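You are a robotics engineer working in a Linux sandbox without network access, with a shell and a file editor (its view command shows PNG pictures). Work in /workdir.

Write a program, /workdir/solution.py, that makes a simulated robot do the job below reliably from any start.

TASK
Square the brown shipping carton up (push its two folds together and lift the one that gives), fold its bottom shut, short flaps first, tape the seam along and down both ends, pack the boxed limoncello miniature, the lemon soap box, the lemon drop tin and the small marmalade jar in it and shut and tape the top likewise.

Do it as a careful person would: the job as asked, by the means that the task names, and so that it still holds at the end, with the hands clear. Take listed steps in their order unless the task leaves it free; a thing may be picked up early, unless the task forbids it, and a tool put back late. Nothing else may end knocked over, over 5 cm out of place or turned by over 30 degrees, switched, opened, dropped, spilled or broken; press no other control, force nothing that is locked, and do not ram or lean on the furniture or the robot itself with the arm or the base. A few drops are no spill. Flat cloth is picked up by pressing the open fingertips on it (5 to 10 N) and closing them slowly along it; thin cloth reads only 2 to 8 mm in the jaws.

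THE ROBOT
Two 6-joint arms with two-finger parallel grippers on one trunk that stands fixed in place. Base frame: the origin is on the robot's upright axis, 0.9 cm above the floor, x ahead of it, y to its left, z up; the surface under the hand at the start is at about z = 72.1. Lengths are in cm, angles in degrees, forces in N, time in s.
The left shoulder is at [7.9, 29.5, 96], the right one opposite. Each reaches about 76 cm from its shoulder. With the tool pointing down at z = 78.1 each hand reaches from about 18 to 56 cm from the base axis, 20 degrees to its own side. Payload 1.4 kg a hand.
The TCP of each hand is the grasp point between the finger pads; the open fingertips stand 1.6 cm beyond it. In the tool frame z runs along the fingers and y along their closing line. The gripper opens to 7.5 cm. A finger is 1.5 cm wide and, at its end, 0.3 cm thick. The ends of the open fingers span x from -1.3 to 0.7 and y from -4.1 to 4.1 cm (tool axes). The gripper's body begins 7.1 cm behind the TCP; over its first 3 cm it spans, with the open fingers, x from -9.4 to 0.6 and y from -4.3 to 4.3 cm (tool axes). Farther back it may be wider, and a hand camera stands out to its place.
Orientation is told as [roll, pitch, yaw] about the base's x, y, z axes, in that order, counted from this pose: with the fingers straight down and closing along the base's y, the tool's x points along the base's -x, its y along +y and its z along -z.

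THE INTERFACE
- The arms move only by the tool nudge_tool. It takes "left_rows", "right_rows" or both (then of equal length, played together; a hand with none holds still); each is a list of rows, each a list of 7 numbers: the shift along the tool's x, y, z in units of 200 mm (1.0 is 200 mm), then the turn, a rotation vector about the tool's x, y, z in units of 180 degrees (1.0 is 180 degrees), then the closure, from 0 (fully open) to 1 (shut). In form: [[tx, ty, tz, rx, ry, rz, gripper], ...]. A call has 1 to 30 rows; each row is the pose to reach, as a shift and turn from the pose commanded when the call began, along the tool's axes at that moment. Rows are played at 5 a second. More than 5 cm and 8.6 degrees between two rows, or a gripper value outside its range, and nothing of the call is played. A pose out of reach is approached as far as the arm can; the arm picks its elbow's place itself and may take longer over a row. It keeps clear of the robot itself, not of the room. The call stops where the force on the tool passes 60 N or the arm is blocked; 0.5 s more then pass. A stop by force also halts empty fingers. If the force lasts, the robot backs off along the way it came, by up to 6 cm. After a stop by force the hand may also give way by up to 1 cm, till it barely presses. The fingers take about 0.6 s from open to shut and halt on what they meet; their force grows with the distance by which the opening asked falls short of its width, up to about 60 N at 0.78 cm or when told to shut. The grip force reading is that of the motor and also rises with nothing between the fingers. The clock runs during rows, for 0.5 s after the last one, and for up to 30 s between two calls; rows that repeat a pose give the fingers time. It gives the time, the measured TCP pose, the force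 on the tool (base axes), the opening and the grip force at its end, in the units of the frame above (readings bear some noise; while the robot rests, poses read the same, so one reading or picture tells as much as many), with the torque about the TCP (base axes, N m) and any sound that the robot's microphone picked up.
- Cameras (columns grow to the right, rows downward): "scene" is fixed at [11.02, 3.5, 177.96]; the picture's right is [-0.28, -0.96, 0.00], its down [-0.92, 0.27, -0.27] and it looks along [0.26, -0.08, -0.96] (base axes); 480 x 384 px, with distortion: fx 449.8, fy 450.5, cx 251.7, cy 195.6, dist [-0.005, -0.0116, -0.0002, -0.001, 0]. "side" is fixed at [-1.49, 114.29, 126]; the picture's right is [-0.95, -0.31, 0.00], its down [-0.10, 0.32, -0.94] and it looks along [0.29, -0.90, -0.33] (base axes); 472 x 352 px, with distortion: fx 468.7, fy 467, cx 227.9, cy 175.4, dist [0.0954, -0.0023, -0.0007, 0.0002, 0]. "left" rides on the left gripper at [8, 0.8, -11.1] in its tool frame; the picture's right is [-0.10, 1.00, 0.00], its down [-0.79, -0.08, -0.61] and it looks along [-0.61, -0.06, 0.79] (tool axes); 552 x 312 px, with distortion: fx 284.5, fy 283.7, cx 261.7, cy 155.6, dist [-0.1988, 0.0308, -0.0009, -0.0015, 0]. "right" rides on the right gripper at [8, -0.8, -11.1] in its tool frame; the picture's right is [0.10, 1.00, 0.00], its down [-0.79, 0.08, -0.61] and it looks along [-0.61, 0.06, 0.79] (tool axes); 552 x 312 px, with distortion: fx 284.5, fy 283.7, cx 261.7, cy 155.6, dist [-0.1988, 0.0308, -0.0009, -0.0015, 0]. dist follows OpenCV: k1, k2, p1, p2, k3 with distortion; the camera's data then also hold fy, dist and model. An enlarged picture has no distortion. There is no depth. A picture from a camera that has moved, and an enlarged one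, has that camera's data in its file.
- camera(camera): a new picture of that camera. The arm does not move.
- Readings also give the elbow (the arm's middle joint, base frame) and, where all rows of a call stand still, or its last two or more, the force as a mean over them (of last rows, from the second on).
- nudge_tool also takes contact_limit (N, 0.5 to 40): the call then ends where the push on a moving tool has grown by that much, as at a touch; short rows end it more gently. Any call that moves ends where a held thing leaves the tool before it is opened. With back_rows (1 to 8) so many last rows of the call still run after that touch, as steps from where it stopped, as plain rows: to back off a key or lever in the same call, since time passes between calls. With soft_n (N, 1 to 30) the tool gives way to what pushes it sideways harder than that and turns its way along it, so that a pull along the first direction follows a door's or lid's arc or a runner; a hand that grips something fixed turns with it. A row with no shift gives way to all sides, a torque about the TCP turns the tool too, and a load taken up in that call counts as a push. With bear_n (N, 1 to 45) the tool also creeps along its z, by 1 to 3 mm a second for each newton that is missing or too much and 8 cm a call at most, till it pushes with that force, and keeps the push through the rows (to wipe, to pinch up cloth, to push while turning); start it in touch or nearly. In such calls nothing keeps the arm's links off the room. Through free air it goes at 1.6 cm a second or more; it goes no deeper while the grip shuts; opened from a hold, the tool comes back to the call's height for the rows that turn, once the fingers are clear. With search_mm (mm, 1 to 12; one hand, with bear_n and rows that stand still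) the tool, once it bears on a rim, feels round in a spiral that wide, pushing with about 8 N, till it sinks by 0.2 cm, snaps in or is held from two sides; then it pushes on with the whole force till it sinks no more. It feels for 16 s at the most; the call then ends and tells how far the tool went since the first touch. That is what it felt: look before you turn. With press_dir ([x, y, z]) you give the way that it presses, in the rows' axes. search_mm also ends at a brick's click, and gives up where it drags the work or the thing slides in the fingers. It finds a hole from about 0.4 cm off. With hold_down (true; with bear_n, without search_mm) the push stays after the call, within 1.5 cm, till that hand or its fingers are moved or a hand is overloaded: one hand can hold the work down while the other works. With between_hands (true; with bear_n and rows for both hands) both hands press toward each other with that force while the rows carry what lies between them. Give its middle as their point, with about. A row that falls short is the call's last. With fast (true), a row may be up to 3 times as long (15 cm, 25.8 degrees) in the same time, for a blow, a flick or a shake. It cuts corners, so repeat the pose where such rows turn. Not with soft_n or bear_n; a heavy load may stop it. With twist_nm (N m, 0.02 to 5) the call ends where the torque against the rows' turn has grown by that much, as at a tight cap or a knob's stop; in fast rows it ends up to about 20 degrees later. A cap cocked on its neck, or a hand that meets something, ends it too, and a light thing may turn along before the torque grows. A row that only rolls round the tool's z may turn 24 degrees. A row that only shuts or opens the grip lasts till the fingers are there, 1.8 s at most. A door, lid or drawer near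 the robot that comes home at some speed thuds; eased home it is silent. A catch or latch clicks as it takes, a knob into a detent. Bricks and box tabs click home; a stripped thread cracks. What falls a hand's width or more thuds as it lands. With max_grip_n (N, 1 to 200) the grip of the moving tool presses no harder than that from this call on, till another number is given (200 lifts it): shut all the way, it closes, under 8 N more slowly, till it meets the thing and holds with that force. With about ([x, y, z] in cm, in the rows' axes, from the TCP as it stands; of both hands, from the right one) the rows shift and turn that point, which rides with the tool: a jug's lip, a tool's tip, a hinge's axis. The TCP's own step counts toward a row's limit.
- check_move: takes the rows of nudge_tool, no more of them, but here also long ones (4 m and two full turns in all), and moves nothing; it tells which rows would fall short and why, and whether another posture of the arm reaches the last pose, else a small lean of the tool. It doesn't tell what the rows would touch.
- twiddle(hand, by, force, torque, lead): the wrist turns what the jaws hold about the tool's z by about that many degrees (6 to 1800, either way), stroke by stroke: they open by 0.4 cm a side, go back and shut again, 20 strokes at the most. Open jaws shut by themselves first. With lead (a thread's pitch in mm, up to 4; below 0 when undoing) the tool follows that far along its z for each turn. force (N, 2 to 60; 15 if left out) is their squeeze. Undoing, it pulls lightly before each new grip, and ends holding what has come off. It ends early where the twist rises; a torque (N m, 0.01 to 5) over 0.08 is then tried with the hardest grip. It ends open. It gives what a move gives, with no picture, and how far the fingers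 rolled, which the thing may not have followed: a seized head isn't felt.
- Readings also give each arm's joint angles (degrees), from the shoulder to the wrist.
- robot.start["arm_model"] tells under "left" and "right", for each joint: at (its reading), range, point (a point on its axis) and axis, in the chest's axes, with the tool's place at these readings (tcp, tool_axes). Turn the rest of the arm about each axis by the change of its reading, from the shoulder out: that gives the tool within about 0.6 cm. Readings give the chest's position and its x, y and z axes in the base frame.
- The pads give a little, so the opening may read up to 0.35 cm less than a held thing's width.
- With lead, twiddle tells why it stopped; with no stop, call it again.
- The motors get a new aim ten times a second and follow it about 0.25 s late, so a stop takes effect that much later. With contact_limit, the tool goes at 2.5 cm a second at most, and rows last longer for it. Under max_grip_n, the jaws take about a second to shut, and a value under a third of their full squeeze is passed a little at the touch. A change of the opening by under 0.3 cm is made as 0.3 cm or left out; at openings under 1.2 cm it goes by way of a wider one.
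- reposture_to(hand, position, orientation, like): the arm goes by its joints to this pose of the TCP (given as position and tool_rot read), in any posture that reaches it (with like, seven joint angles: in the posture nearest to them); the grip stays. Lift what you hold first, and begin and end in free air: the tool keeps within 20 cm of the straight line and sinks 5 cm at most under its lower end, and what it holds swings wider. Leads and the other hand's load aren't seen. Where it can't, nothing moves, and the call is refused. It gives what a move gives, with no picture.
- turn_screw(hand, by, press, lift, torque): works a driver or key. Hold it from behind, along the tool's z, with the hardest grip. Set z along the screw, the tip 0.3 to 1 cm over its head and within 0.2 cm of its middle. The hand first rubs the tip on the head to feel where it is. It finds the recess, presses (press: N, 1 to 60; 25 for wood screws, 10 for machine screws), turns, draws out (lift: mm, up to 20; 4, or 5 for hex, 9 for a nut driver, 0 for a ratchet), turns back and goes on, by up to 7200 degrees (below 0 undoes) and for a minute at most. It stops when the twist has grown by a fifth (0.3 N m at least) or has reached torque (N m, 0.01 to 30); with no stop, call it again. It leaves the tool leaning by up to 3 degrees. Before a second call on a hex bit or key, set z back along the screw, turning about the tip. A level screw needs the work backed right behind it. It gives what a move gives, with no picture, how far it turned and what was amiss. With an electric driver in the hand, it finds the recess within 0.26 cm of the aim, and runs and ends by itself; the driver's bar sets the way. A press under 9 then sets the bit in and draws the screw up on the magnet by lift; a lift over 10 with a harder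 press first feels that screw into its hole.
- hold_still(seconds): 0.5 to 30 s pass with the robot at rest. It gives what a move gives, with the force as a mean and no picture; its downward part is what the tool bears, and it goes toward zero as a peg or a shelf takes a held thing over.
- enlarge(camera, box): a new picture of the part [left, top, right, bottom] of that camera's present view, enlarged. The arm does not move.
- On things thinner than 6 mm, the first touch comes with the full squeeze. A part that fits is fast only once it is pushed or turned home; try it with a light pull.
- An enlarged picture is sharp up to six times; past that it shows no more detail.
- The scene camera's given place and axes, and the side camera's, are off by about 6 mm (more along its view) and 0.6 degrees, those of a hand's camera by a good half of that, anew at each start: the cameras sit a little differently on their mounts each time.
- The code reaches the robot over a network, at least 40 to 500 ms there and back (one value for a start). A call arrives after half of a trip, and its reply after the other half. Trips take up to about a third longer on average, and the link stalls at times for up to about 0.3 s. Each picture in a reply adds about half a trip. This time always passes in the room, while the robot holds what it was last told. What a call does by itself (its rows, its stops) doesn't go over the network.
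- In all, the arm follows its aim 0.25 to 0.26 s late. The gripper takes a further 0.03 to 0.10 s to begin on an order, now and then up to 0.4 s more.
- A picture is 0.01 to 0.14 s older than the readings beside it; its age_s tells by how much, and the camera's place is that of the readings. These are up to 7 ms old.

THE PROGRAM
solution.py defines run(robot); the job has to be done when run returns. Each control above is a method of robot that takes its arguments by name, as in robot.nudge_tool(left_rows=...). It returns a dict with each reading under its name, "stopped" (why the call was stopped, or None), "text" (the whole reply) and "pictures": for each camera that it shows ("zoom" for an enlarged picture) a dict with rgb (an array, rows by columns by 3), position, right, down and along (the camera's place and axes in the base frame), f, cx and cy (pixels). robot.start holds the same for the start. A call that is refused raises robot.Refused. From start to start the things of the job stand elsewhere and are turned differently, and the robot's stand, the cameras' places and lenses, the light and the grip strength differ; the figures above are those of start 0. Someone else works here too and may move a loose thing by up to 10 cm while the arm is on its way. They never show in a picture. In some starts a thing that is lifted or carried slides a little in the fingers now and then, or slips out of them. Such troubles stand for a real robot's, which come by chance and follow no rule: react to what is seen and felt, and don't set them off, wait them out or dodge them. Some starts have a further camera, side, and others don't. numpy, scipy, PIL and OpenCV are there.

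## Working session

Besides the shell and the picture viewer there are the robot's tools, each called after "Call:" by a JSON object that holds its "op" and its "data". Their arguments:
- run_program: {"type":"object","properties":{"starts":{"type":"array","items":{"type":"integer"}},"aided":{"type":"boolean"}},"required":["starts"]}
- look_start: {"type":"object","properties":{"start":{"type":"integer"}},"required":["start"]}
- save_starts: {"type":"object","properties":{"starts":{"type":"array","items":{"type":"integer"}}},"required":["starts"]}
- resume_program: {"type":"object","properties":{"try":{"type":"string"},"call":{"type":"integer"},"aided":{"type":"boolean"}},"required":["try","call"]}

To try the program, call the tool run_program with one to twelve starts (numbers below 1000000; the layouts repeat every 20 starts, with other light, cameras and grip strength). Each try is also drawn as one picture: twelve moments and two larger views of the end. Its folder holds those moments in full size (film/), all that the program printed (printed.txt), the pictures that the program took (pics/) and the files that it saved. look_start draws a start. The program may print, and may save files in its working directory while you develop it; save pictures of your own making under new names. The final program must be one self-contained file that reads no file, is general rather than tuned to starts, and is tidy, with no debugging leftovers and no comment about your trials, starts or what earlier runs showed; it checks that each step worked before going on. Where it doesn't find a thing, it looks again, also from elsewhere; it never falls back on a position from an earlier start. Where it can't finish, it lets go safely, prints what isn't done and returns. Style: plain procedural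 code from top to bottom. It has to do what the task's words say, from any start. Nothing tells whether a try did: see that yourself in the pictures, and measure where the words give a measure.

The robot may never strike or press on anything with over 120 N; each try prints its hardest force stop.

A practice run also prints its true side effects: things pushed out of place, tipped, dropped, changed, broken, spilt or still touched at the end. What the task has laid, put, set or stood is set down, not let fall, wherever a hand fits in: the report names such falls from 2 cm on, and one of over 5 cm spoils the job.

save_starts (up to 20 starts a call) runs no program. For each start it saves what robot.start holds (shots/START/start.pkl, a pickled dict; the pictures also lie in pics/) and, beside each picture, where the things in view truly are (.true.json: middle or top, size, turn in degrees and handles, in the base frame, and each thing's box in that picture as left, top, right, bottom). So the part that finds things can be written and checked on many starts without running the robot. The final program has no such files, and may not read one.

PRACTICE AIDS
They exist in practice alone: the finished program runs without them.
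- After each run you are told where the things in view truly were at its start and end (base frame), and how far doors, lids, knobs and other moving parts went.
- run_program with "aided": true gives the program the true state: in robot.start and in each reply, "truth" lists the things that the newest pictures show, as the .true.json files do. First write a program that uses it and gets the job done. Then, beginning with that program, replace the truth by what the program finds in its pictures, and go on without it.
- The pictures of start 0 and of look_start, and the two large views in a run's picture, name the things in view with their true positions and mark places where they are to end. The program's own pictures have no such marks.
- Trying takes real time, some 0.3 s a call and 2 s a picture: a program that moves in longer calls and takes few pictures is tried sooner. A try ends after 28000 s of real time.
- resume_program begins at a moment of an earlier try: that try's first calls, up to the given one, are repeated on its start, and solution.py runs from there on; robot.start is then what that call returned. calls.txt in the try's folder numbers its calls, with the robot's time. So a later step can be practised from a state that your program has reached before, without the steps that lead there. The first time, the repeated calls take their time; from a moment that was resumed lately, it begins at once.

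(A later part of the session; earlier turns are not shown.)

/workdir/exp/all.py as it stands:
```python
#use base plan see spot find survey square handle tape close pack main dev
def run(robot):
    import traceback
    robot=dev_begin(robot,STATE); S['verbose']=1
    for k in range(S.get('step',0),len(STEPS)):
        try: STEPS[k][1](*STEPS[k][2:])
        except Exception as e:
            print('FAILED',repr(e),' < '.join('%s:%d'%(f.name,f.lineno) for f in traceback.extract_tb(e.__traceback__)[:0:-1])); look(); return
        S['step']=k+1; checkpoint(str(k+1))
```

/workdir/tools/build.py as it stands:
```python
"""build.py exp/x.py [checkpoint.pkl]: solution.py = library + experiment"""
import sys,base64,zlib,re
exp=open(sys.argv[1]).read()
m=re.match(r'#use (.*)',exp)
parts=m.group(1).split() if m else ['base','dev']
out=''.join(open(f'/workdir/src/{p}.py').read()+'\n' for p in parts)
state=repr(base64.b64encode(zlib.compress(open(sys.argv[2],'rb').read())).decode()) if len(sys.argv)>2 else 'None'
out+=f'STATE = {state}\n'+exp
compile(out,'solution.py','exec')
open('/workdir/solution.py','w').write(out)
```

```bash
cd /workdir && cat src/spot.py src/find.py src/survey.py
```

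```text
# ---------------------------------------------------------------- knowing things by their looks

GOODS = {'limoncello': vec(11.4, 3.8, 3.8), 'soap box': vec(7.9, 5.0, 3.0), 'jar': vec(5.2, 5.2, 4.1), 'tin': vec(5.6, 5.6, 3.0)}
SQUARE, ROUND = CUBE[::2, :2], np.array([toward(a)[:2] for a in range(0, 360, 15)])
GREY, WOOD, CARD, WHITE, INK = (150, 150, 150), (195, 160, 120), (180, 140, 95), (235, 232, 220), (160, 165, 190)
SHEET_SLOPE = rot((1, 0, 0), 62)


def prism(colour, shape, x, y, length, width, *heights):
    return colour, np.array([(x + a * length / 2, y + b * width / 2, z) for a, b in shape for z in heights])


def lemon(x, y, z, size):
    leaves = [((75, 125, 65), *leaf) for leaf in ((-1, 1, 1, 0.55), (-1.13, -0.13, 0.55, 0.9), (0.43, 0.7, 0.9, 0.55), (0.6, 0.3, 0.35, 0.75))]
    return [prism(colour, ROUND, x + size * a, y + size * b, size * length, size * width, z)
            for colour, a, b, length, width in leaves + [((228, 202, 60), 0, 0, 1.15, 1.6)]]


def faces(name, shape, sides, rim, border, motif, words):
    """How one of the goods may look: with its label up, with that lost in glare, upside down, and on its side."""
    length, width, z = GOODS[name]
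    body = prism(sides, shape, 0, 0, length, width, 0, z)
    label = [prism(WHITE, shape, 0, 0, length - 2 * border, width - 2 * border, z), prism(INK, SQUARE, *words, z), *lemon(*motif[:2], z, motif[2])]
    return [[body, prism(rim, shape, 0, 0, length, width, z), *label], [body, prism((255, 255, 255), shape, 0, 0, length - 0.4, width - 0.4, z)],
            [body], [(sides, body[1][:, (0, 2, 1)] + (0, -z / 2, width / 2))]]


LOOKS = {  # the size of a search cell, and for each look the painted parts from below up
    'limoncello': (0.25, *faces('limoncello', SQUARE, (50, 62, 115), (70, 90, 165), 0.2, (-3.45, -0.15, 1), (1.45, 0, 6.1, 0.8))),
    'soap box': (0.25, *faces('soap box', SQUARE, (150, 128, 50), (232, 205, 80), 0.2, (-2.2, -0.2, 1.33), (1.05, 0, 4.2, 1.1))),
    'tin': (0.25, *faces('tin', ROUND, (48, 92, 55), (62, 128, 75), 0.56, (0.3, 0.43, 1), (0, -1.16, 2.7, 0.5))),
    'jar': (0.25, *faces('jar', ROUND, (175, 112, 45), (210, 172, 90), 0.6, (0.26, 0.4, 0.9), (0, -1, 2.4, 0.45))),
    'gun': (0.5, [prism((45, 80, 135), SQUARE, -12.3, -2.75, 13, 2.6, 1.6, 4.2), prism((160, 100, 50), SQUARE, 8.6, -2.6, 2.6, 3, 2, 5),
                  prism((150, 92, 42), ROUND, 0, 0, 10.9, 10.9, 0.7, 5.5), prism((195, 120, 55), ROUND, 0, 0, 10.9, 10.9, 5.5),
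                  prism((52, 90, 145), ROUND, 0, 0, 7.6, 7.6, 5.5), prism((45, 45, 48), ROUND, 10.6, -6.15, 2.4, 2.4, 3, 5.5)]),
    'flat carton': (1, [prism(CARD, SQUARE, 0, 0, LENGTH + WIDTH, HEIGHT + 2 * FLAP, 1), *lemon(1.4, -0.6, 1, 2.9),
                        prism((135, 112, 118), SQUARE, 10.2, 0.8, 12, 1.8, 1)]
                    + [prism((70, 55, 40), SQUARE, -3.3, y, 0.6, FLAP, 1) for y in (-8.8, 8.8)]),
    'board': (1, [prism(WOOD, SQUARE, 0, 0, 19, 28, 0.85)]),
    'leaflet': (1, [(colour, points @ SHEET_SLOPE.T) for colour, points in [prism((175, 175, 170), SQUARE, 0, 15, 42, 30, 0)] + [
        prism((110, 88, 62), ROUND, x, y, 9.4, width, 0) for x in (-15, -5, 5, 15) for y, width in ((19, 10), (6.3, 7.5))]])}


def tints(rgb):
    return np.log(cv2.GaussianBlur(np.asarray(rgb, np.float32), (0, 0), 0.7) + 20) @ np.float32([[0.2, 1, 0], [0.2, -1, 1], [0.2, 0, -1]])


def likeness(image, seen, pattern, mask):
    """The correlation of a pattern with the seen part of an image, at each place."""
    pattern = (pattern - pattern[mask > 0].mean(0)) * mask[..., None]
    energy, count = (pattern ** 2).sum(-1), sum_over(seen, mask) + 1
    ours, theirs = np.dstack([sum_over(seen, pattern[..., c]) for c in range(3)]), sum_over(image, mask)
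    common = sum(sum_over(image[..., c], pattern[..., c]) for c in range(3)) - (ours * theirs).sum(-1) / count
    spreads = sum_over(seen, energy) - (ours ** 2).sum(-1) / count, sum_over((image ** 2).sum(-1), mask) - (theirs ** 2).sum(-1) / count
    return common / np.sqrt((spreads[0] + 0.1 * energy.sum()) * (spreads[1] + 0.05 * energy.sum()))


def match(view, name, parts, middle, reach, cell, yaws, scales):
    """Paints a thing as the view would show it, and slides that over the view; gives the best likeness, its pose and the parts."""
    ground = WOOD if name in GOODS and middle[2] > S['table'] + 0.4 else GREY
    level, eye = middle + parts[-1][1][:, 2].mean() * UP, view['pose'][:3, 3]
    size = int(1.2 * max(np.linalg.norm(points, axis=1).max() for _, points in parts) / cell) + 5
    steps = np.arange(-size - int(reach / cell), size + int(reach / cell) + 1) * cell
    grid = level + np.stack(np.meshgrid(steps, steps, 0.0), -1)[:, :, 0]
    pixels = project(view, grid)[0]
    seen = (sample(view['hidden'], pixels, 1) == 0).astype(np.float32)
    soft = cv2.GaussianBlur(view['rgb'], (0, 0), 0.4 * cell * view['focal'][0] / np.linalg.norm(level - eye))
    image, best = tints(sample(soft, pixels, 128)) * seen[..., None], (-1, pose(middle), parts)
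    for yaw in yaws:
        for scale in scales:
            pattern, mask = np.full((2 * size + 1, 2 * size + 1, 3), ground, np.uint8), np.zeros((2 * size + 1,) * 2, np.uint8)
            for colour, points in parts:
                rays = at(pose(middle, scale * rot(UP, yaw)), points) - eye
                outline = cv2.convexHull((16 * (size + (eye + rays * (level - eye)[2] / rays[:, 2:] - level)[:, :2] / cell)).round().astype(np.int32))
                cv2.fillConvexPoly(pattern, outline, colour, cv2.LINE_8, 4)
                cv2.fillConvexPoly(mask, outline, 1, cv2.LINE_8, 4)
            mask = ndimage.distance_transform_edt(mask == 0) * cell <= 2.5 * LOOKS[name][0]
            score = likeness(image, seen, tints(pattern), mask.astype(np.float32)) * (np.linalg.norm(grid - level, axis=-1) <= reach)
            if score.max() > best[0]:
                best = score.max(), pose(grid.reshape(-1, 3)[score.argmax()] - level + middle, rot(UP, yaw)), parts
    return best


def spot(view, name, middles, reach, yaws=range(0, 360, 10)):
    """Seeks a thing round points of its support; gives how like it the best find is (1 at most), its pose and its look."""
    (cell, *looks), finds = LOOKS[name], []
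    for parts, doubt in zip(looks, (0, 0.1, 0.15, 0.15)):
        G = max((match(view, name, parts, middle, reach, cell, yaws, [1]) for middle in middles), key=lambda find: find[0])[1]
        for step, scales in [(3, (0.95, 1, 1.05))] if name in GOODS else [(3, [1]), (0.8, [1])]:
            score, G, _ = match(view, name, parts, G[:3, 3], 4 * cell, cell / 3, heading(G[:3, 0]) + step * np.arange(-3, 4), scales)
        finds.append((score - doubt, G, parts))
        if score - doubt > 0.68:
            break
    return max(finds, key=lambda find: find[0])
# ---------------------------------------------------------------- calibration on the flat carton

FLAT_ANGLE = 2.0


def lying(x, y, yaw, angle, table):
    """The pose of the carton as it lies on its front wall."""
    return pose((x, y, table + BOARD + WIDTH / 2 * math.sin(math.radians(angle))), rot(UP, yaw))


def fingertip_pixels(views):
    """Where the tips of the open fingers show in the views of one hand: (point of the tool, pixel) pairs."""
    light, pairs = np.median([v['light'] for v in views], 0), []
    for side in (1, -1):
        tip = vec(0.7, 3.87 * side, 1.6)
        corner = project(views[0], tip, views[0]['given'])[0].astype(int) - 32
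        patch = light[corner[1]:corner[1] + 75, corner[0]:corner[0] + 64]
        dark, bright = np.percentile(patch[50:], 10), np.median(patch[:25])
        labels, count = ndimage.label(patch < (dark + bright) / 2)
        rows, columns = np.nonzero(labels == 1 + np.argmax(np.bincount(labels[-1], minlength=2)[1:]))
        if bright - dark > 0.3 and len(rows) and rows.min() > 1:
            pairs.append((tip, corner + vec(columns[rows <= rows.min() + 1].mean(), rows.min() - 0.5)))
    return pairs


def viewpoints(hand, target, count):
    """Clear hand poses, as unlike each other as may be, from which the hand's camera sees a point."""
    q = np.random.default_rng(0).uniform((-40, -30, 35, -75, 30, -105), (85, 80, 150, 78, 150, 105), (250000, 6))
    T = tool_pose(hand, q)
    sight = target - T[:, :3, 3] - T[:, :3, :3] @ vec(8, 0, -11.1)
    far = np.linalg.norm(sight, axis=1)
    good = ((T[:, :3, :3] @ unit((-0.5, 0, 0.87)) * sight).sum(1) > 0.99 * far) & (far > 25) & (far < 36) & (-sight[:, 2] > 0.6 * far)
    q, T = q[good], T[good]
    q = q[(clearance(hand, T, FULL_GAP)[1] > 5) & (np.abs(solve_arm(hand, T)[0] - q).max(1) < 1)]
    if len(q) < count:
        return tool_pose(hand, q)
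    picks = [np.argmin(q[:, 5])]
    while len(picks) < count:
        picks.append(np.argmax(np.linalg.norm((q[:, None] - q[picks]) / q.std(0), axis=2).min(1)))
    return tool_pose(hand, q[sorted(picks, key=lambda i: q[i, 5])])


def look_from(hand, T):
    travel(hand, T, FULL_GAP)
    note(S['robot'].hold_still(seconds=0.5))
    return look(hand)


def small_move(v):
    return pose(v[:3], from_rotvec(v[3:6]))


def adjust(K, views, reaches):
    """Finds joint offsets, camera mounts and bench height from views of the flat carton; gives the carton's pose."""
    boxes, fixes = list(panels(K, FLAT_ANGLE).values()), []
    for view in views:
        view['pose'] = camera_pose(view)
        x, share, information = fit_edges(lambda v: (boxes, [view['pose'] @ small_move(v)]), np.zeros(6), (1.5, 1.5, 1.5, 4, 4, 4),
                                          [view], reaches)
        if share > 0.5:
            fixes.append((view, inv(view['pose'] @ small_move(x)) @ K, np.linalg.cholesky(information).T))
    if any(sum(view['owner'] == hand for view, _, _ in fixes) < 3 for hand in HANDS):
        raise Failed('the hand cameras do not show the carton well')
    own = {hand: [view for view in views if view['owner'] == hand] for hand in HANDS}
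    tips = [(own[hand][0], *pair) for hand in HANDS for pair in fingertip_pixels(own[hand])]
    guess = np.r_[K[:2, 3], heading(K[:3, 0]), S['table'], np.zeros(30)]
    spread = np.r_[2, 2, 3, 2, np.tile((0.7, 0.8, 0.9, 2.5, 2.5, 2.5), 2), np.tile((0.3, 0.3, 0.45, 0.35, 0.35, 0.35), 3) * np.repeat((1, 1, 1.6), 6)]

    def take(x):
        S['offsets'] = {'left': x[4:10], 'right': x[10:16]}
        S['mounts'] = {'left': small_move(x[16:]), 'right': small_move(x[22:]), 'scene': small_move(x[28:])}
        S['table'] = x[3]
        return lying(*x[:3], FLAT_ANGLE, x[3])

    def misfit(x):
        back, parts = inv(take(x)), [(x - guess) / spread]
        for view, carton_seen, weight in fixes:
            miss = carton_seen @ back @ camera_pose(view)
            parts.append(weight @ np.r_[miss[:3, 3], rotvec(miss[:3, :3])])
        for view, tip, pixel in tips:
            parts.append(project(view, tip, view['given'] @ S['mounts'][view['owner']])[0] - pixel)
        return np.concatenate(parts)

    found = optimize.least_squares(misfit, guess, loss='soft_l1', f_scale=2, x_scale=spread, max_nfev=15)
    print('   calibrated on', len(fixes), 'of', len(views), 'tips', len(tips), 'cost %.0f' % found.cost, 'table %.2f' % found.x[3])  #dev
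    return take(found.x)


def park(*hands):
    for hand in hands:
        T = tool_pose(hand, vec(-25, -25, 85, 70, 90, 0))
        if apart(T, S['aim'][hand])[0] > 3:
            travel(hand, T)


def calibrate():
    """Looks at the flat carton from many postures, to learn where the hands and cameras truly are."""
    for _ in range(3):
        K, views = S['carton'], []
        for hand in HANDS:
            views += [look_from(hand, T) for T in viewpoints(hand, K[:3, 3], 9)]
            park(hand)
        views.append(see_flat_carton(on_bench(K[:3, 3]), 15))
        if np.linalg.norm(apart(K, S['carton']) / vec(0.4, 1.5)) < 1:
            break
    for reaches in ((45, 20, 8, 3, 2), (6, 3, 2, 2)):
        K = adjust(K, views, reaches)
    S['aim'] = {hand: corrected(hand, S['sent'][hand]) for hand in HANDS}
    note_carton(K, FLAT_ANGLE)
# ---------------------------------------------------------------- what is where

BULK = {'gun': [((0, 0, 2.9), (5, 5, 2.9)), ((8, -4.5, 2.9), (3.8, 2.8, 2.9)), ((-12.3, -2.75, 2.9), (6.5, 1.4, 1.8))],
        'board': [((0, 0, 0), (9.5, 14, 0.85))], 'leaflet': [((0, 10, 3), (21, 10, 3)), ((0, 12, 10), (21, 8, 4)), ((0, 13, 20), (21, 5, 7))]}
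ALIKE = {'flat carton': 0.45, 'gun': 0.55, **dict.fromkeys(GOODS, 0.58)}


def note_carton(K, angle, folds=None):
    S['carton'], S['angle'] = K, angle
    S['folds'] = S['folds'] if folds is None else folds
    S['things']['carton'] = list(panels(K, angle, S['folds']).values())


def note_thing(name, G):
    """G is the thing's pose on what it lies on."""
    S['poses'][name], bulk = G, BULK.get(name) or [(S['sizes'][name] * UP / 2, S['sizes'][name] / 2)]
    S['things'][name] = [(G @ pose(middle), vec(*half)) for middle, half in bulk]


def boxes_but(*names):
    return [box for name, thing in S['things'].items() if name not in names for box in thing]


def on_bench(p):
    return vec(*p[:2], S['table'])


def underlay(p):
    """The point of the board or else of the bench that lies under a point."""
    p = on_bench(p)
    return p + sum(box[1] * UP for box in S['things'].get('board', ()) if box_distance(p, box) < 0)


def views_on(middle, radius):
    """Views of a place, one after the other: the scene camera's, then those of the hands from several sides."""
    park(*HANDS)
    yield look('scene', middle, radius)
    for hand in sorted(HANDS, key=lambda h: -SIDE[h] * middle[1]):
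        for T in viewpoints(hand, middle, 3):
            yield look_from(hand, T)
        park(hand)


def apart_from(view, name):
    """The view, with the other known things that might be mistaken for this one hidden."""
    hidden = view['hidden'].copy()
    for T, half in boxes_but(name, 'board', 'leaflet', 'carton' if name == 'flat carton' else None):
        paint(hidden, view, at(T, CUBE * half))
    return {**view, 'hidden': hidden}


def seek(name, middle, reach, views=()):
    """The pose of a thing that is within reach of a point; where these views don't show enough of it, new ones are taken."""
    middle = np.array(middle)
    for view in itertools.chain(views, views_on(middle, reach + 8)):
        score, G, parts = spot(apart_from(view, name), name, [middle], reach)
        hidden = sample(view['hidden'], project(view, at(G, [points.mean(0) for _, points in parts]))[0], 1)
        if S.get('verbose', 0) > (score > ALIKE[name] and parts is LOOKS[name][1] and view['owner'] == 'scene'): print('   seek', name, view['owner'], '%.2f' % score, fm(G[:3, 3]), '%.0f' % heading(G[:3, 0]), hidden.sum(), len(parts))  #dev
        if score > ALIKE[name]:
            S['sizes'][name] = np.ptp(parts[0][1], axis=0).round(2)
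            if not (hidden[0] and hidden[-1]):
                return G
            middle[:] = G[:3, 3]
    raise Failed('the %s is not to be seen' % name)


def see_thing(name, reach=15):
    """Finds a thing again, on the board or on the bench."""
    G = seek(name, underlay(S['poses'][name][:3, 3]), reach)
    under = underlay(G[:3, 3])
    note_thing(name, G if abs(G[2, 3] - under[2]) < 0.3 else seek(name, under, 3))


def see_close(hand, name):
    """The hand's camera looks at the thing that it is about to take; tells whether this lies about where it was."""
    before, view = S['poses'][name], look(hand)
    score, G, _ = spot(apart_from(view, name), name, [before[:3, 3]], 11)
    keep_close(view, name, before, score, G)  #dev
    there = score > ALIKE[name] - 0.1 and apart(G, before)[0] < 1.8 and (name in GOODS or apart(G, before)[1] < 25)
    if there and name in GOODS:
        note_thing(name, pose(G[:3, 3], before[:3, :3]))
    return there


def see_flat_carton(middle, reach, height_spread=0.01):
    """Finds the flat carton; its size in the picture tells the bench's height."""
    G = seek('flat carton', middle, reach)
    park(*HANDS)
    view = look('scene', G[:3, 3])
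    found = fit_edges(lambda v: (list(panels(lying(*v[:3], FLAT_ANGLE, v[3]), FLAT_ANGLE).values()), [view['pose']]),
                      (*G[:2, 3], heading(G[:3, 0]), S['table']), (1, 1, 3, height_spread), [view], (20, 8, 3, 2))[0]
    S['table'] = found[3]
    note_carton(lying(*found[:3], FLAT_ANGLE, found[3]), FLAT_ANGLE)
    return view


def see_bench_edge(view):
    """The line that best parts the grey bench top from what is in front of it: its normal and distance."""
    seen = from_above(view, view['hidden'], S['table'], 1) == 0
    tint = from_above(view, tints(view['rgb']), S['table'])
    tint -= np.median(tint[seen & (np.abs(MAP[..., :2] - (52, -30)) < (18, 35)).all(-1)], 0)
    grey = (np.abs(tint[..., 1:].sum(-1)) < 0.15) & (np.abs(tint[..., 1]) < 0.08) & (tint[..., 0] > -0.25)
    near = (np.abs(MAP[..., :2] - (25, -22)) < (25, 42)).all(-1)
    votes, lines = np.where(seen, 2.0 * grey - 1, -0.02)[near], []
    for yaw in range(-40, 41):
        counts, steps = np.histogram(MAP[near] @ -toward(yaw), 160, (-80, 0), weights=votes)
        lines.append((counts.cumsum().max(), yaw, -steps[1 + counts.cumsum().argmax()]))
    return toward(max(lines)[1]), max(lines)[2]


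def survey():
    """Finds all that lies round the flat carton."""
    park(*HANDS)
    view, middle = look(), on_bench(S['carton'][:3, 3])
    for box in S['things']['carton']:
        paint(view['hidden'], view, at(box[0], CUBE * box[1]))
    score, G, _ = spot(view, 'leaflet', [on_bench((x, y)) for x in (58, 74, 90) for y in range(-52, 30, 16)], 12, range(-140, -39, 8))
    if S.get('verbose', 0) > (score > 0.35): print('   leaflet %.2f' % score, fm(G[:3, 3]), '%.0f' % heading(G[:3, 0]))  #dev
    if score > 0.3:
        note_thing('leaflet', G)
    note_thing('gun', seek('gun', middle - (0, 35, 0), 42, [view]))
    beside = seek('soap box', middle + (0, 35, 0.85), 38, [view])[:3, 3]
    views = [look('scene', beside, 30)]
    for name in GOODS:
        note_thing(name, seek(name, beside, 27, views))
        paint(view['hidden'], view, at(S['poses'][name], 1.2 * LOOKS[name][1][0][1]))
    note_thing('board', spot(view, 'board', [on_bench(np.mean([S['poses'][name][:3, 3] for name in GOODS], 0))], 9)[1])
    paint(view['hidden'], view, at(S['poses']['board'], LOOKS['board'][1][0][1]))
    S['edge'] = see_bench_edge(view)


def outline(low, high, z=0.5):
    """Points along the sides of a rectangle."""
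    return np.array([(x, y, z) for i, x in enumerate(np.linspace(low[0], high[0], 11)) for k, y in enumerate(np.linspace(low[1], high[1], 9))
                     if i in (0, 10) or k in (0, 8)])


def room_for(places, points, overhang, *ignored):
    """How far these points of a thing keep from the other things, and from hanging so far over the bench's edge, at each place."""
    points = places[..., None, :3, 3] + points @ np.swapaxes(places[..., :3, :3], -1, -2)
    free = points @ S['edge'][0] - S['edge'][1] + overhang
    for box in boxes_but(*ignored) + [PLATE]:
        free = np.minimum(free, box_distance(points, box))
    return free.min(-1)


def grid_of(*values):
    return np.stack(np.meshgrid(*values, indexing='ij'), -1).reshape(-1, len(values)).astype(float)


def bench_pose(place):
    """The pose for a place (x, y, yaw) on the bench, or a stack of them."""
    place = np.asarray(place, float)
    R = Rotation.from_euler('z', place[..., 2:].reshape(-1, 1), degrees=True).as_matrix().reshape(place.shape + (3,))
    return pose(place * (1, 1, 0) + S['table'] * UP, R)
```

```bash
cd /workdir && python3 tools/build.py exp/all.py && cat src/square.py src/close.py src/pack.py
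```

```text
# ---------------------------------------------------------------- squaring the carton

FLAT_OUTLINE = outline((-LENGTH / 2, -HEIGHT / 2 - FLAP), (LENGTH / 2 + WIDTH, HEIGHT / 2 + FLAP))
PIN = vec(1, -10.8, 0.3)


def bench_frame():
    """The pose, on the bench, of the middle of the wall that the carton lies on."""
    C = S['carton'] @ pose((-WIDTH / 2 * math.cos(math.radians(S['angle'])), 0, 0))
    return pose(on_bench(C[:3, 3]), C[:3, :3])


def opened(C, angle):
    return C @ pose(fold_place(angle, WIDTH / 2) - (LENGTH / 2, 0, -BOARD)), angle, {}


def fold_place(angle, reach=WIDTH):
    """A point of the wall that rises as the carton opens."""
    return vec(LENGTH / 2 + reach * math.cos(math.radians(angle)), 0, reach * math.sin(math.radians(angle)))


def pushers(lean):
    """Hand rotations in which the flank of the closed fingers faces a fold, with their tips leaning so far along x."""
    return np.array([rot((1, 0, 0), spin) @ rot((0, -1, 0), lean) @ down(yaw) for spin in range(-30, 51, 5) for yaw in (90, -90)])


def rocked(T, C, degrees):
    return turned(T, at(T, TIP), C[:3, 1], degrees)


def pinning():
    """Tool poses, as seen from the carton, that pin its lower flap."""
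    return placed([PIN], slanted(range(0, 91, 10), (35, 45, 55), range(-105, 106, 15)))


def squaring_hands(C):
    """How well the hands can square the carton here, and their rotations: to stop the left fold, push the right one, pin a flap."""
    jobs = (('left', placed([(-13.2, -1, 0), (-11, -1, 0)], pushers(15)), ()),
            ('right', placed([(27.8, -1, 0), fold_place(45), fold_place(90)], pushers(-4)), ()), ('left', pinning(), (28, 135)))
    merit, turns = [], []
    for hand, paths, angles in jobs:
        boxes = boxes_but('carton') + [box for angle in angles for box in panels(*opened(C, angle)).values()]
        k, best = choose(hand, C @ paths, -np.abs(paths[:, 0, 2, 0] + 0.3), 1.5, opening=0.1, boxes=boxes, touching=True, partner=False)
        merit.append(best)
        turns.append(paths[k, 0, :3, :3])
    return merit, turns


def squaring_place(now):
    """The best place to square the carton at, and how much better it is than the present one."""
    places = np.vstack([now, grid_of(np.arange(38, 56, 2), np.arange(-34, 1, 2), np.arange(-134, -79, 6))])
    needed = np.vstack([FLAT_OUTLINE, (-13, -1, 0.5), (29, -2, 0.5), *[(-16, y, 5) for y in range(-12, 13, 4)]])
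    room = room_for(bench_pose(places), needed, 5 + 0.9 * np.maximum(needed[:, 0] - LENGTH / 2, 0), 'carton')
    merit = np.minimum(room, 2.5) + 2 * np.minimum(room - 1, 0) - np.linalg.norm((places - (46, -15, -118)) / (4, 12, 12), axis=1)
    merit[0] -= 9 * (abs(now[2] + 107) > 32)
    tried = [(merit[k] + np.minimum(squaring_hands(bench_pose(places[k]))[0], 2).sum(), k) for k in [0, *np.argsort(-merit)[:60]]]
    if S.get('verbose'): print('   squaring place', fm(places[max(tried)[1]], 0), '%.1f room %.1f; now' % (max(tried)[0], room[max(tried)[1]]), fm(now, 0), '%.1f' % tried[0][0])  #dev
    return places[max(tried)[1]], max(tried)[0] - tried[0][0]


def slide_carton(now, goal):
    """A fingertip of each hand presses on the flat carton, and they slide it to the goal, or to a station on a clear way there."""
    detours = np.random.default_rng(0).normal(size=(600, 3)) * np.linspace(0, 1, 600)[:, None]
    stations = (now + goal) / 2 + detours * (6, 6, 12)
    ways = np.concatenate([np.linspace(now, stations, 8)[1:], np.linspace(stations, goal, 8)[1:-1]])
    room = room_for(bench_pose(ways), FLAT_OUTLINE, 14, 'carton')
    k = np.argmax(np.minimum(room, 1).sum(0) - 2 * np.linalg.norm(detours, axis=1) ** 0.5)
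    way = bench_pose(np.linspace(now, goal if k == 0 and abs(goal[2] - now[2]) < 60 else stations[k], 7))
    spots, turns, paths, bonus = grid_of((-8, -2, 4, 10, 15), (-9, -3, 3, 9), 0.8), gripping(slanted(range(0, 360, 20), (10, 20, 30, 40, 50), range(0, 360, 20)), -UP), {}, {}
    for hand in HANDS:
        aside = SIDE[hand] * (spots - (3, 0, 0)) @ way[3, 1, :3]
        paths[hand] = np.concatenate([placed([at(C, p) for C in way], turns) for p in spots[aside > 3]])
        bonus[hand] = np.repeat(aside[aside > 3] / 8, len(turns)) - paths[hand][:, 0, 2, 2]
    paths = choose_pair(paths, bonus, 3, opening=0.1, touching=True, boxes=boxes_but('carton'))
    paths = {hand: path for hand, path in paths.items() if merits(hand, path[None], opening=0.1, touching=True, boxes=boxes_but('carton')) > 1}
    for hand in paths:
        travel(hand, eased(hand, shifted(paths[hand][0], 4 * UP)), 0.1)
    move(speed=4, wait=2, **{hand: [path[0], pressing(hand, path[0], (-8 * UP, TIP))] for hand, path in paths.items()})
    move(speed=5, wait=3, **{hand: [pressing(hand, B, (3.5 * unit(B[:3, 3] - A[:3, 3]) - 8 * UP, TIP)) for A, B in zip(path, path[1:])]
                             for hand, path in paths.items()})
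    move(speed=8, **{hand: [measured(hand), eased(hand, shifted(measured(hand), 5 * UP))] for hand in paths})
    note_carton(*opened(way[-1], FLAT_ANGLE))
    see_flat_carton(on_bench(S['carton'][:3, 3]), 22)


def place_flat_carton(tolerance):
    """Slides the flat carton till it lies about as well for squaring as it can."""
    for _ in range(6):
        C = bench_frame()
        now = vec(*C[:2, 3], wrap(heading(C[:3, 0]) + 110) - 110)
        goal, gain = squaring_place(now)
        if gain < tolerance:
            break
        slide_carton(now, goal)


def tip_distance():
    return np.linalg.norm(at(measured('left'), TIP) - at(measured('right'), TIP))


def push_folds(newtons):
    """The hands push the two folds together, rocking till they bear evenly on them, and the right one lifts its fold as it gives."""
    C = bench_frame()
    (stop, push, _), along = squaring_hands(C)[1], C[:3, 0]
    stop, start = C @ placed((-11.7, -1, 0), stop), C @ placed((27.8, -1, 0), push)
    travel('left', eased('left', shifted(stop, 4 * UP - 1.5 * along)), 0.1)
    move(speed=5, left=[shifted(stop, UP - 1.5 * along), shifted(stop, -1.5 * along), pressing('left', stop, (-3 * UP, TIP))])
    travel('right', eased('right', shifted(start, 4 * UP)), 0.1)
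    move(speed=3, right=[start, shifted(start, -4 * along)])

    def squeeze(angle, strength=12, left=0, right=0):
        T = C @ placed(fold_place(angle) - (1.2, 1, 0.5), push)
        thrust = unit(at(stop, TIP) - at(T, TIP)) * strength
        move(speed=4, turn_speed=10, wait=2, left=pressing('left', rocked(stop, C, left), (-thrust * (1, 1, 0) - 7 * UP, TIP)),
             right=pressing('right', rocked(T, C, right), (thrust, TIP)))
        if S.get('verbose', 0) > 1: print('%d,%d,%d %.0f/%.0f d%.1f:%.1f' % (angle, left, right, -force('left') @ along, force('right') @ along, tip_distance(), true_carton()[1]), end=' | ')  #dev
        return tip_distance()

    flat = squeeze(FLAT_ANGLE)
    for left, right in ((0, 0), (-6, 0), (6, 0), (-6, -3), (6, -3), (-6, 3), (6, 3), (0, 0)):
        squeeze(7, newtons, left, right)
    squeeze(20, 15)
    gave = squeeze(38) < flat - 1
    for angle in (54, 68, 82) if gave else (20, FLAT_ANGLE):
        squeeze(angle, 10)
    shot()  #dev
    move(speed=6, right=list(C @ placed([fold_place(65, 15), fold_place(40, 16), fold_place(20, 17.5)], push)) if gave else start,
         left=pressing('left', stop, (-3 * UP, TIP)))
    move(speed=8, left=[stop, eased('left', shifted(stop, 6 * UP - 2 * along))], right=eased('right', shifted(S['aim']['right'], 3 * UP)))
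    note_carton(*opened(C, 30 if gave else FLAT_ANGLE))
    see_carton(spread=2.5, angle_spread=15)


def overbend():
    """With the lower flap pinned, pushes the walls so far past square that they spring back to square."""
    C, now = bench_frame(), S['angle']
    angles = np.r_[np.linspace(now - 12, 136, 9), 120, 100, 82]
    states = [opened(C, a) for a in np.maximum(angles, now)]
    points = [fold_place(a) - fold_place(max(a, 90), 2.2) + fold_place(0, 0) for a in angles]
    pushes = placed(points, gripping(slanted(range(90, 271, 15), (10, 20, 30, 40), range(0, 360, 15)), vec(-1, 0, 0)))
    pair = choose_pair({'left': C @ pinning().repeat(len(angles), 1), 'right': C @ pushes}, {'left': 0, 'right': -pushes[:, 0, 0, 2]},
                       opening=0.1, touching=True, **surroundings(states, ['right', 'back']))
    pin, way = pair['left'][0], pair['right']
    thrusts = [C[:3, :3] @ rot((0, -1, 0), a) @ UP * np.clip(a - rest, 0, 54) / 6 for a, rest in zip(angles, np.repeat((now, 85), (9, 3)))]
    travel('left', pin @ pose((0, 0, -5)), 0.1)
    move(speed=4, left=[shifted(pin, 1.2 * UP), pin, pressing('left', pin, (-17 * UP, TIP))])
    travel('right', shifted(way[0], 2 * C[:3, 0]), 0.1)
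    for part, wait in ((slice(9), 6), (slice(9, None), 0)):
        move(speed=7, wait=wait, right=[pressing('right', T, (thrust, TIP)) for T, thrust in zip(way[part], thrusts[part])],
             left=[pressing('left', pin, (-thrust * (1, 1, 0) - 17 * UP, TIP)) for thrust in thrusts[part]])
        if wait and S.get('verbose', 0) > 1: shot(); dbg('', 'right', TIP, C, ' '); true_carton('pushed')  #dev
    move(speed=6, left=[pin, pin @ pose((0, 0, -5))], right=shifted(way[-1], 4 * C[:3, 0] + 3 * UP))
    note_carton(*opened(C, 88))
    see_carton(spread=2, angle_spread=12)


def square_up():
    for attempt in range(8):
        if S['angle'] < 10:
            place_flat_carton(1 + attempt)
        if S['angle'] < 22:
            push_folds(22 + attempt)
        elif S['angle'] < 86.5:
            overbend()
        else:
            return
    raise Failed('the carton does not stay square')
# ---------------------------------------------------------------- shutting an end

def taping_place(end):
    """A place for the carton where the gun has a clear run over it, passing just in front of the left arm that holds it."""
    places = grid_of(range(32, 56), range(-36, -3), (-3, 1))
    away = places[:, :2] - FEET['left'][:2]
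    places[:, 2] += np.degrees(np.arctan2(away[:, 1], away[:, 0]))
    merit = roominess(places, np.vstack([STANDING_OUTLINE, (25, 0, 17)]), [0] * len(STANDING_OUTLINE) + [30])
    merit -= np.maximum(np.linalg.norm(away, axis=1) - 60, 0) / 3 + np.linalg.norm((places - (45, -15, -55)) / (12, 12, 20), axis=1)
    stations = [gun_over(end, *place) for place in ((-3 - END_WALL, -4), (-END_WALL, 1), (END_WALL, 1), (END_WALL, -LEG))] + [cutting(end, 26)]
    paths = standing(end, places)[:, None] @ inv(S['carton']) @ stations @ GUN_GRIP
    return places[choose('right', paths, merit, 4, opening=GUN_HANDLE, boxes=boxes_but('carton', 'gun'), partner=False)[0]]


def free_place(liked, leeway):
    """The place for the carton that is nearest to the liked one and leaves it room."""
    places = liked + grid_of(range(-12, 13), range(-20, 21), range(-12, 13, 4))
    return places[np.argmax(roominess(places) - np.linalg.norm((places - liked) / leeway, axis=1))]


def least_fold(flaps):
    return min(S['folds'].get(flap, 0) for flap in flaps)


def fold_flaps(walls, end, angle):
    """Bends two opposite flaps a little, each by itself, and then pushes both in so far."""
    flaps = [(wall, end) for wall in walls]
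    for _ in range(5):
        if least_fold(flaps) > resting_angle(angle) - 13:
            return
        upright = [flap for flap in flaps if least_fold([flap]) < 13]
        for flap in upright:
            bend(flap, 60 if walls == SHORT else 50)
        if not upright:
            fold_pair(walls, end, angle)
        see_carton(flaps=flaps)
    raise Failed('the %s flaps do not stay folded' % end)


def shut_bottom():
    stand_carton('bottom')
    if least_fold([(wall, 'bottom') for wall in LONG]) < 13:
        shift_carton('bottom', taping_place('bottom'))
        fold_flaps(SHORT, 'bottom', 118)
        for wall in SHORT:
            crease((wall, 'bottom'), 158)
            see_carton()
    fold_flaps(LONG, 'bottom', 88)


def shut_top():
    """The goods leave room to crease only one short flap; the other is held down while the first long flap goes over it."""
    for _ in range(3):
        if least_fold([('front', 'top')]) < 13:
            shift_carton('top', free_place(vec(42, -18, -83), (4, 6, 8)))
            fold_flaps(SHORT, 'top', 108)
            crease(('right', 'top'), 158)
            see_carton()
            bend_over(('front', 'top'), 52, ('left', 'top'))
            see_carton(flaps=[('front', 'top')])
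    if least_fold([('back', 'top')]) < 13:
        shift_carton('top', taping_place('top'))
    fold_flaps(LONG, 'top', 88)


def tape_end(end):
    flaps = [(wall, end) for wall in LONG]
    for _ in range(3):
        take_gun()
        heard = tape_seam(end)
        park('left')
        lay_gun()
        see_carton(flaps=flaps)
        if heard and least_fold(flaps) > 70:
            note_carton(S['carton'], S['angle'], {**S['folds'], **{(wall, end): 90 for wall in WALLS}})
            return
    raise Failed('the tape does not hold the %s shut' % end)
# ---------------------------------------------------------------- packing

BERTHS = {'limoncello': (-2.6, -4.0, 0), 'soap box': (-5.5, 1.3, 0), 'jar': (1.9, 1.3, 0), 'tin': (-5.0, 1.0, 3.0)}
PITCHES, TILTS = np.arange(-54, 37, 6), np.arange(-20, 21, 5)
GOODS_GRIP = 12


def berth(name):
    """Where in the carton a thing is to lie; the end under the right flap stays free, so that this flap can be creased."""
    along, across, level = BERTHS[name]
    K = S['carton']
    return pose(at(K, (along, BOARD + level - HEIGHT / 2, across)), rot(UP, heading(K[:3, 0])))


def over_carton(point, margin):
    return (np.abs(at(inv(S['carton']), point)[::2]) < vec(LENGTH, WIDTH) / 2 + margin).all()


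def raised(hand, T, rises):
    """Tool poses so far straight above each of these."""
    above = pose(T[..., None, :3, 3] + np.outer(rises, UP), T[..., None, :3, :3])
    return np.where((np.array(rises) > 1)[:, None, None], eased(hand, above), above)


def holds(hand, name, places, pitches, tilts, rises, opening):
    """For each of these poses of a thing and each pitch of the fingers: the merit of the best hold on it, and its tool pose."""
    length, width, height = S['sizes'][name]
    grid = np.stack(np.meshgrid(pitches, tilts, range(0, 360, 15 if length == width else 180), indexing='ij'), -1).reshape(-1, 3)
    R = FINGERS_DOWN @ Rotation.from_euler('yxz', grid, degrees=True).as_matrix()
    tip = np.maximum(min(height - 2.8, 1.3), 0.6 + np.abs(R[:, 2, 1]) * opening / 2)
    overlap = height - tip - np.abs(R[:, 2, 1]) * width / 2
    liking = 3 * np.minimum(overlap - 1.8, 0) - np.abs(grid[:, 1]) / 20 - np.abs(grid[:, 0] - 15) / 200 + np.minimum(grid[:, 0] + 20, 0) / 12
    T = np.array(places)[:, None] @ pose(np.outer(tip, UP) - R @ TIP + (R @ vec(0.5, 0, 1.1)) * vec(1, 1, 0), R)
    merit = merits(hand, raised(hand, T.reshape(-1, 4, 4), rises), enough=1.5, opening=opening, boxes=boxes_but(name), touching=True, partner=False)
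    merit = (merit.reshape(T.shape[:2]) + liking).reshape(len(places), len(pitches), -1)
    return merit.max(2), np.take_along_axis(T.reshape(*merit.shape, 4, 4), merit.argmax(2)[..., None, None, None], 2)[:, :, 0]


def best_transfer(hand, name, places, bonus=0.0):
    """The best way for a hand to take a thing to one of these places: merit, the place, and the tool poses at both ends."""
    takes, starts = holds(hand, name, [S['poses'][name]], PITCHES, TILTS, (0, 3, 7), FULL_GAP)
    many = len(places) > 1
    able = np.argsort(-takes[0])[:4 if many else None]
    puts, ends = holds(hand, name, places, PITCHES[able], (-10, 0, 10) if many else TILTS, (0, 5, 10), S['sizes'][name][1] + 1)
    merit = np.minimum(takes[:, able], puts) + 0.2 * (takes[:, able] + puts) + np.reshape(bonus, (-1, 1))
    i, k = np.unravel_index(merit.argmax(), merit.shape)
    if S.get('verbose'): print('  ', name, hand, 'take %.1f put %.1f pitch %d' % (takes[0, able[k]], puts[i, k], PITCHES[able[k]]))  #dev
    return merit[i, k], places[i], starts[0, able[k]], ends[i, k]


def staging_places(name):
    """Free places for a thing, and how well the right hand could pack it from each."""
    length, width, _ = S['sizes'][name]
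    spots = grid_of(range(24, 60, 3), range(-24, 12, 3), range(0, 1 if length == width else 180, 20))
    spots = spots[(np.linalg.norm(spots[:, :2] - FEET['right'][:2], axis=1) < 53) & (np.linalg.norm(spots[:, :2] - FEET['left'][:2], axis=1) < 64)]
    places, rim = bench_pose(spots), outline(-S['sizes'][name] / 2, S['sizes'][name] / 2)
    room = room_for(places, rim, -1, name, 'board')
    heights = np.array([[underlay(p)[2] for p in at(G, CUBE[::2] * (S['sizes'][name] / 2 + 1))] for G in places])
    places[:, 2, 3] = heights[:, 0]
    free = (room > 1.5) & (np.ptp(heights, axis=1) < 0.1)
    pitches = PITCHES[np.argsort(-holds('right', name, [berth(name)], PITCHES, TILTS, (0, 5, 10), width + 1)[0][0])[:3]]
    ease = holds('right', name, places[free], pitches, [0], (0, 7), FULL_GAP)[0].max(1) + 0.1 * np.minimum(room[free], 4)
    best = np.argsort(-ease)[:150]
    return places[free][best], 2 * np.minimum(ease[best] - 1.6, 0)


def transfer(hand, name, place, start, end, wary):
    """Takes a thing up and sets it down elsewhere; tells whether it did."""
    (length, width, height), G = S['sizes'][name], S['poses'][name]
    travel(hand, eased(hand, shifted(start, 4 * UP) @ pose((0, 0, -4))), FULL_GAP)
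    if not see_close(hand, name) and wary:
        return False
    start, G = S['poses'][name] @ inv(G) @ start, S['poses'][name]
    follow(**{hand: raised(hand, start, (6, 3.5, 0, 0))})
    grip(wait=7, options={'max_grip_n': GOODS_GRIP}, **{hand: 0})
    print('   grip %.2f' % gap(hand), end=' '); dbg('at', hand, TIP, S['poses'][name], ' ')  #dev
    taken, way = 0.85 < gap(hand) / width < 1.2, list(raised(hand, start, (7, 3, 0, 0)))
    if taken:
        del S['things'][name]
        S['held'][hand] = np.array([(*at(inv(start) @ G, (x * (length - width) / 2, 0, height / 2)), 0.6 * width) for x in (-1, 0, 1)])
        move(speed=8, **{hand: way[1::-1]})
        way = list(raised(hand, end, (19, 14, 10, 7, 4.5, 2, 0.6, -0.1) if over_carton(place[:3, 3], 0) else (6, 2, 0.6, -0.1)))
        if name == 'jar' and over_carton(place[:3, 3], 0):
            way[:-2] = [shifted(T, S['carton'][:3, 0]) for T in way[:-2]]
        travel(hand, way[0])
        follow(**{hand: way})
        print('gap %.2f' % gap(hand), end=' '); dbg('at', hand, TIP, place)  #dev
        note_thing(name, place)
    grip(options={'max_grip_n': 200}, **{hand: min(gap(hand) + 1.2, FULL_GAP)})
    S['held'][hand] = None
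    move(speed=8, **{hand: way[-3::-1]})
    return taken


def draw_near(name):
    """A fingertip presses on a thing that lies too far off to be taken, and draws it nearer."""
    G, size = S['poses'][name], S['sizes'][name]
    shifts = grid_of(range(-14, -1), range(-8, 9, 2), 0)
    ways = pose(G[:3, 3] + shifts[:, None] * np.linspace(0.3, 1, 4)[:, None], G[:3, :3])
    room = room_for(ways, outline(-size / 2, size / 2), -1, name, 'board').min(1)
    ease = np.max([holds(hand, name, ways[:, -1], PITCHES[::2], TILTS, (0, 7), FULL_GAP)[0].max(1) for hand in HANDS], 0)
    goal = ways[np.argmax(ease + 5 * np.minimum(room - 0.5, 0) - np.linalg.norm(shifts, axis=1) / 20), -1]
    paths = placed([at(T, size * UP) for T in (G, goal)], gripping(slanted(range(0, 360, 15), range(10, 66, 5), range(0, 360, 15)), -UP))
    hand, k = best_hand(paths, -paths[:, 0, 2, 2], opening=0.1, touching=True, boxes=boxes_but(name))
    (start, end), pull = paths[k], 2 * unit(goal[:3, 3] - G[:3, 3])
    print('   draw', name, hand, fm(goal[:2, 3] - G[:2, 3]))  #dev
    travel(hand, eased(hand, shifted(start, 3 * UP)), 0.1)
    move(speed=3, wait=2, **{hand: [start, pressing(hand, start, (-5 * UP, TIP)), pressing(hand, end, (pull - 5 * UP, TIP))]})
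    move(speed=6, **{hand: [end, eased(hand, shifted(end, 4 * UP))]})
    note_thing(name, goal)


def find_fallen(name):
    """Finds a thing that has slipped out of a hand; tells whether it lies in the carton."""
    hand = next(h for h in HANDS if S['held'][h] is not None)
    below, S['held'][hand] = at(measured(hand), TIP), None
    grip(options={'max_grip_n': 200}, **{hand: 4})
    move(speed=8, **{hand: list(raised(hand, S['aim'][hand], (3, 6)))})
    if over_carton(below, -2):
        return True
    note_thing(name, pose(underlay(below)))
    try:
        see_thing(name, 28)
    except Failed:
        if not over_carton(below, 5):
            raise
        return True
    return False


def pack_thing(name):
    """The right hand packs a thing; if it can't take it well where it lies, the thing is first laid elsewhere."""
    for attempt in range(8):
        see_carton()
        see_thing(name)
        hand, (merit, *plan) = 'right', best_transfer('right', name, [berth(name)])
        direct = merit > 0.2 - 0.3 * attempt
        if not direct:
            places, ease = staging_places(name)
            hand, (merit, *plan) = max(((h, best_transfer(h, name, places, ease)) for h in HANDS), key=lambda way: way[1][0])
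        try:
            if merit < -0.8 - 0.3 * attempt:
                draw_near(name)
            elif transfer(hand, name, *plan, attempt < 3) and direct:
                look('right'); true_good(name, True)  #dev
                return
        except Slipped:
            if find_fallen(name):
                return
    raise Failed('the %s cannot be packed' % name)


def pack_goods():
    stand_carton('top')
    flaps = [(wall, 'top') for wall in SHORT]
    for _ in range(2):
        if max(S['folds'].get(flap, 0) for flap in flaps) > -12:
            fold_pair(SHORT, 'top', -55)
            see_carton(flaps=flaps)
    shift_carton('top', free_place(vec(43, -28, -80), (4, 4, 8)))
    for name in BERTHS:
        if name in S['poses']:
            pack_thing(name)
            S['poses'].pop(name)
            S['things'].pop(name, None)
```

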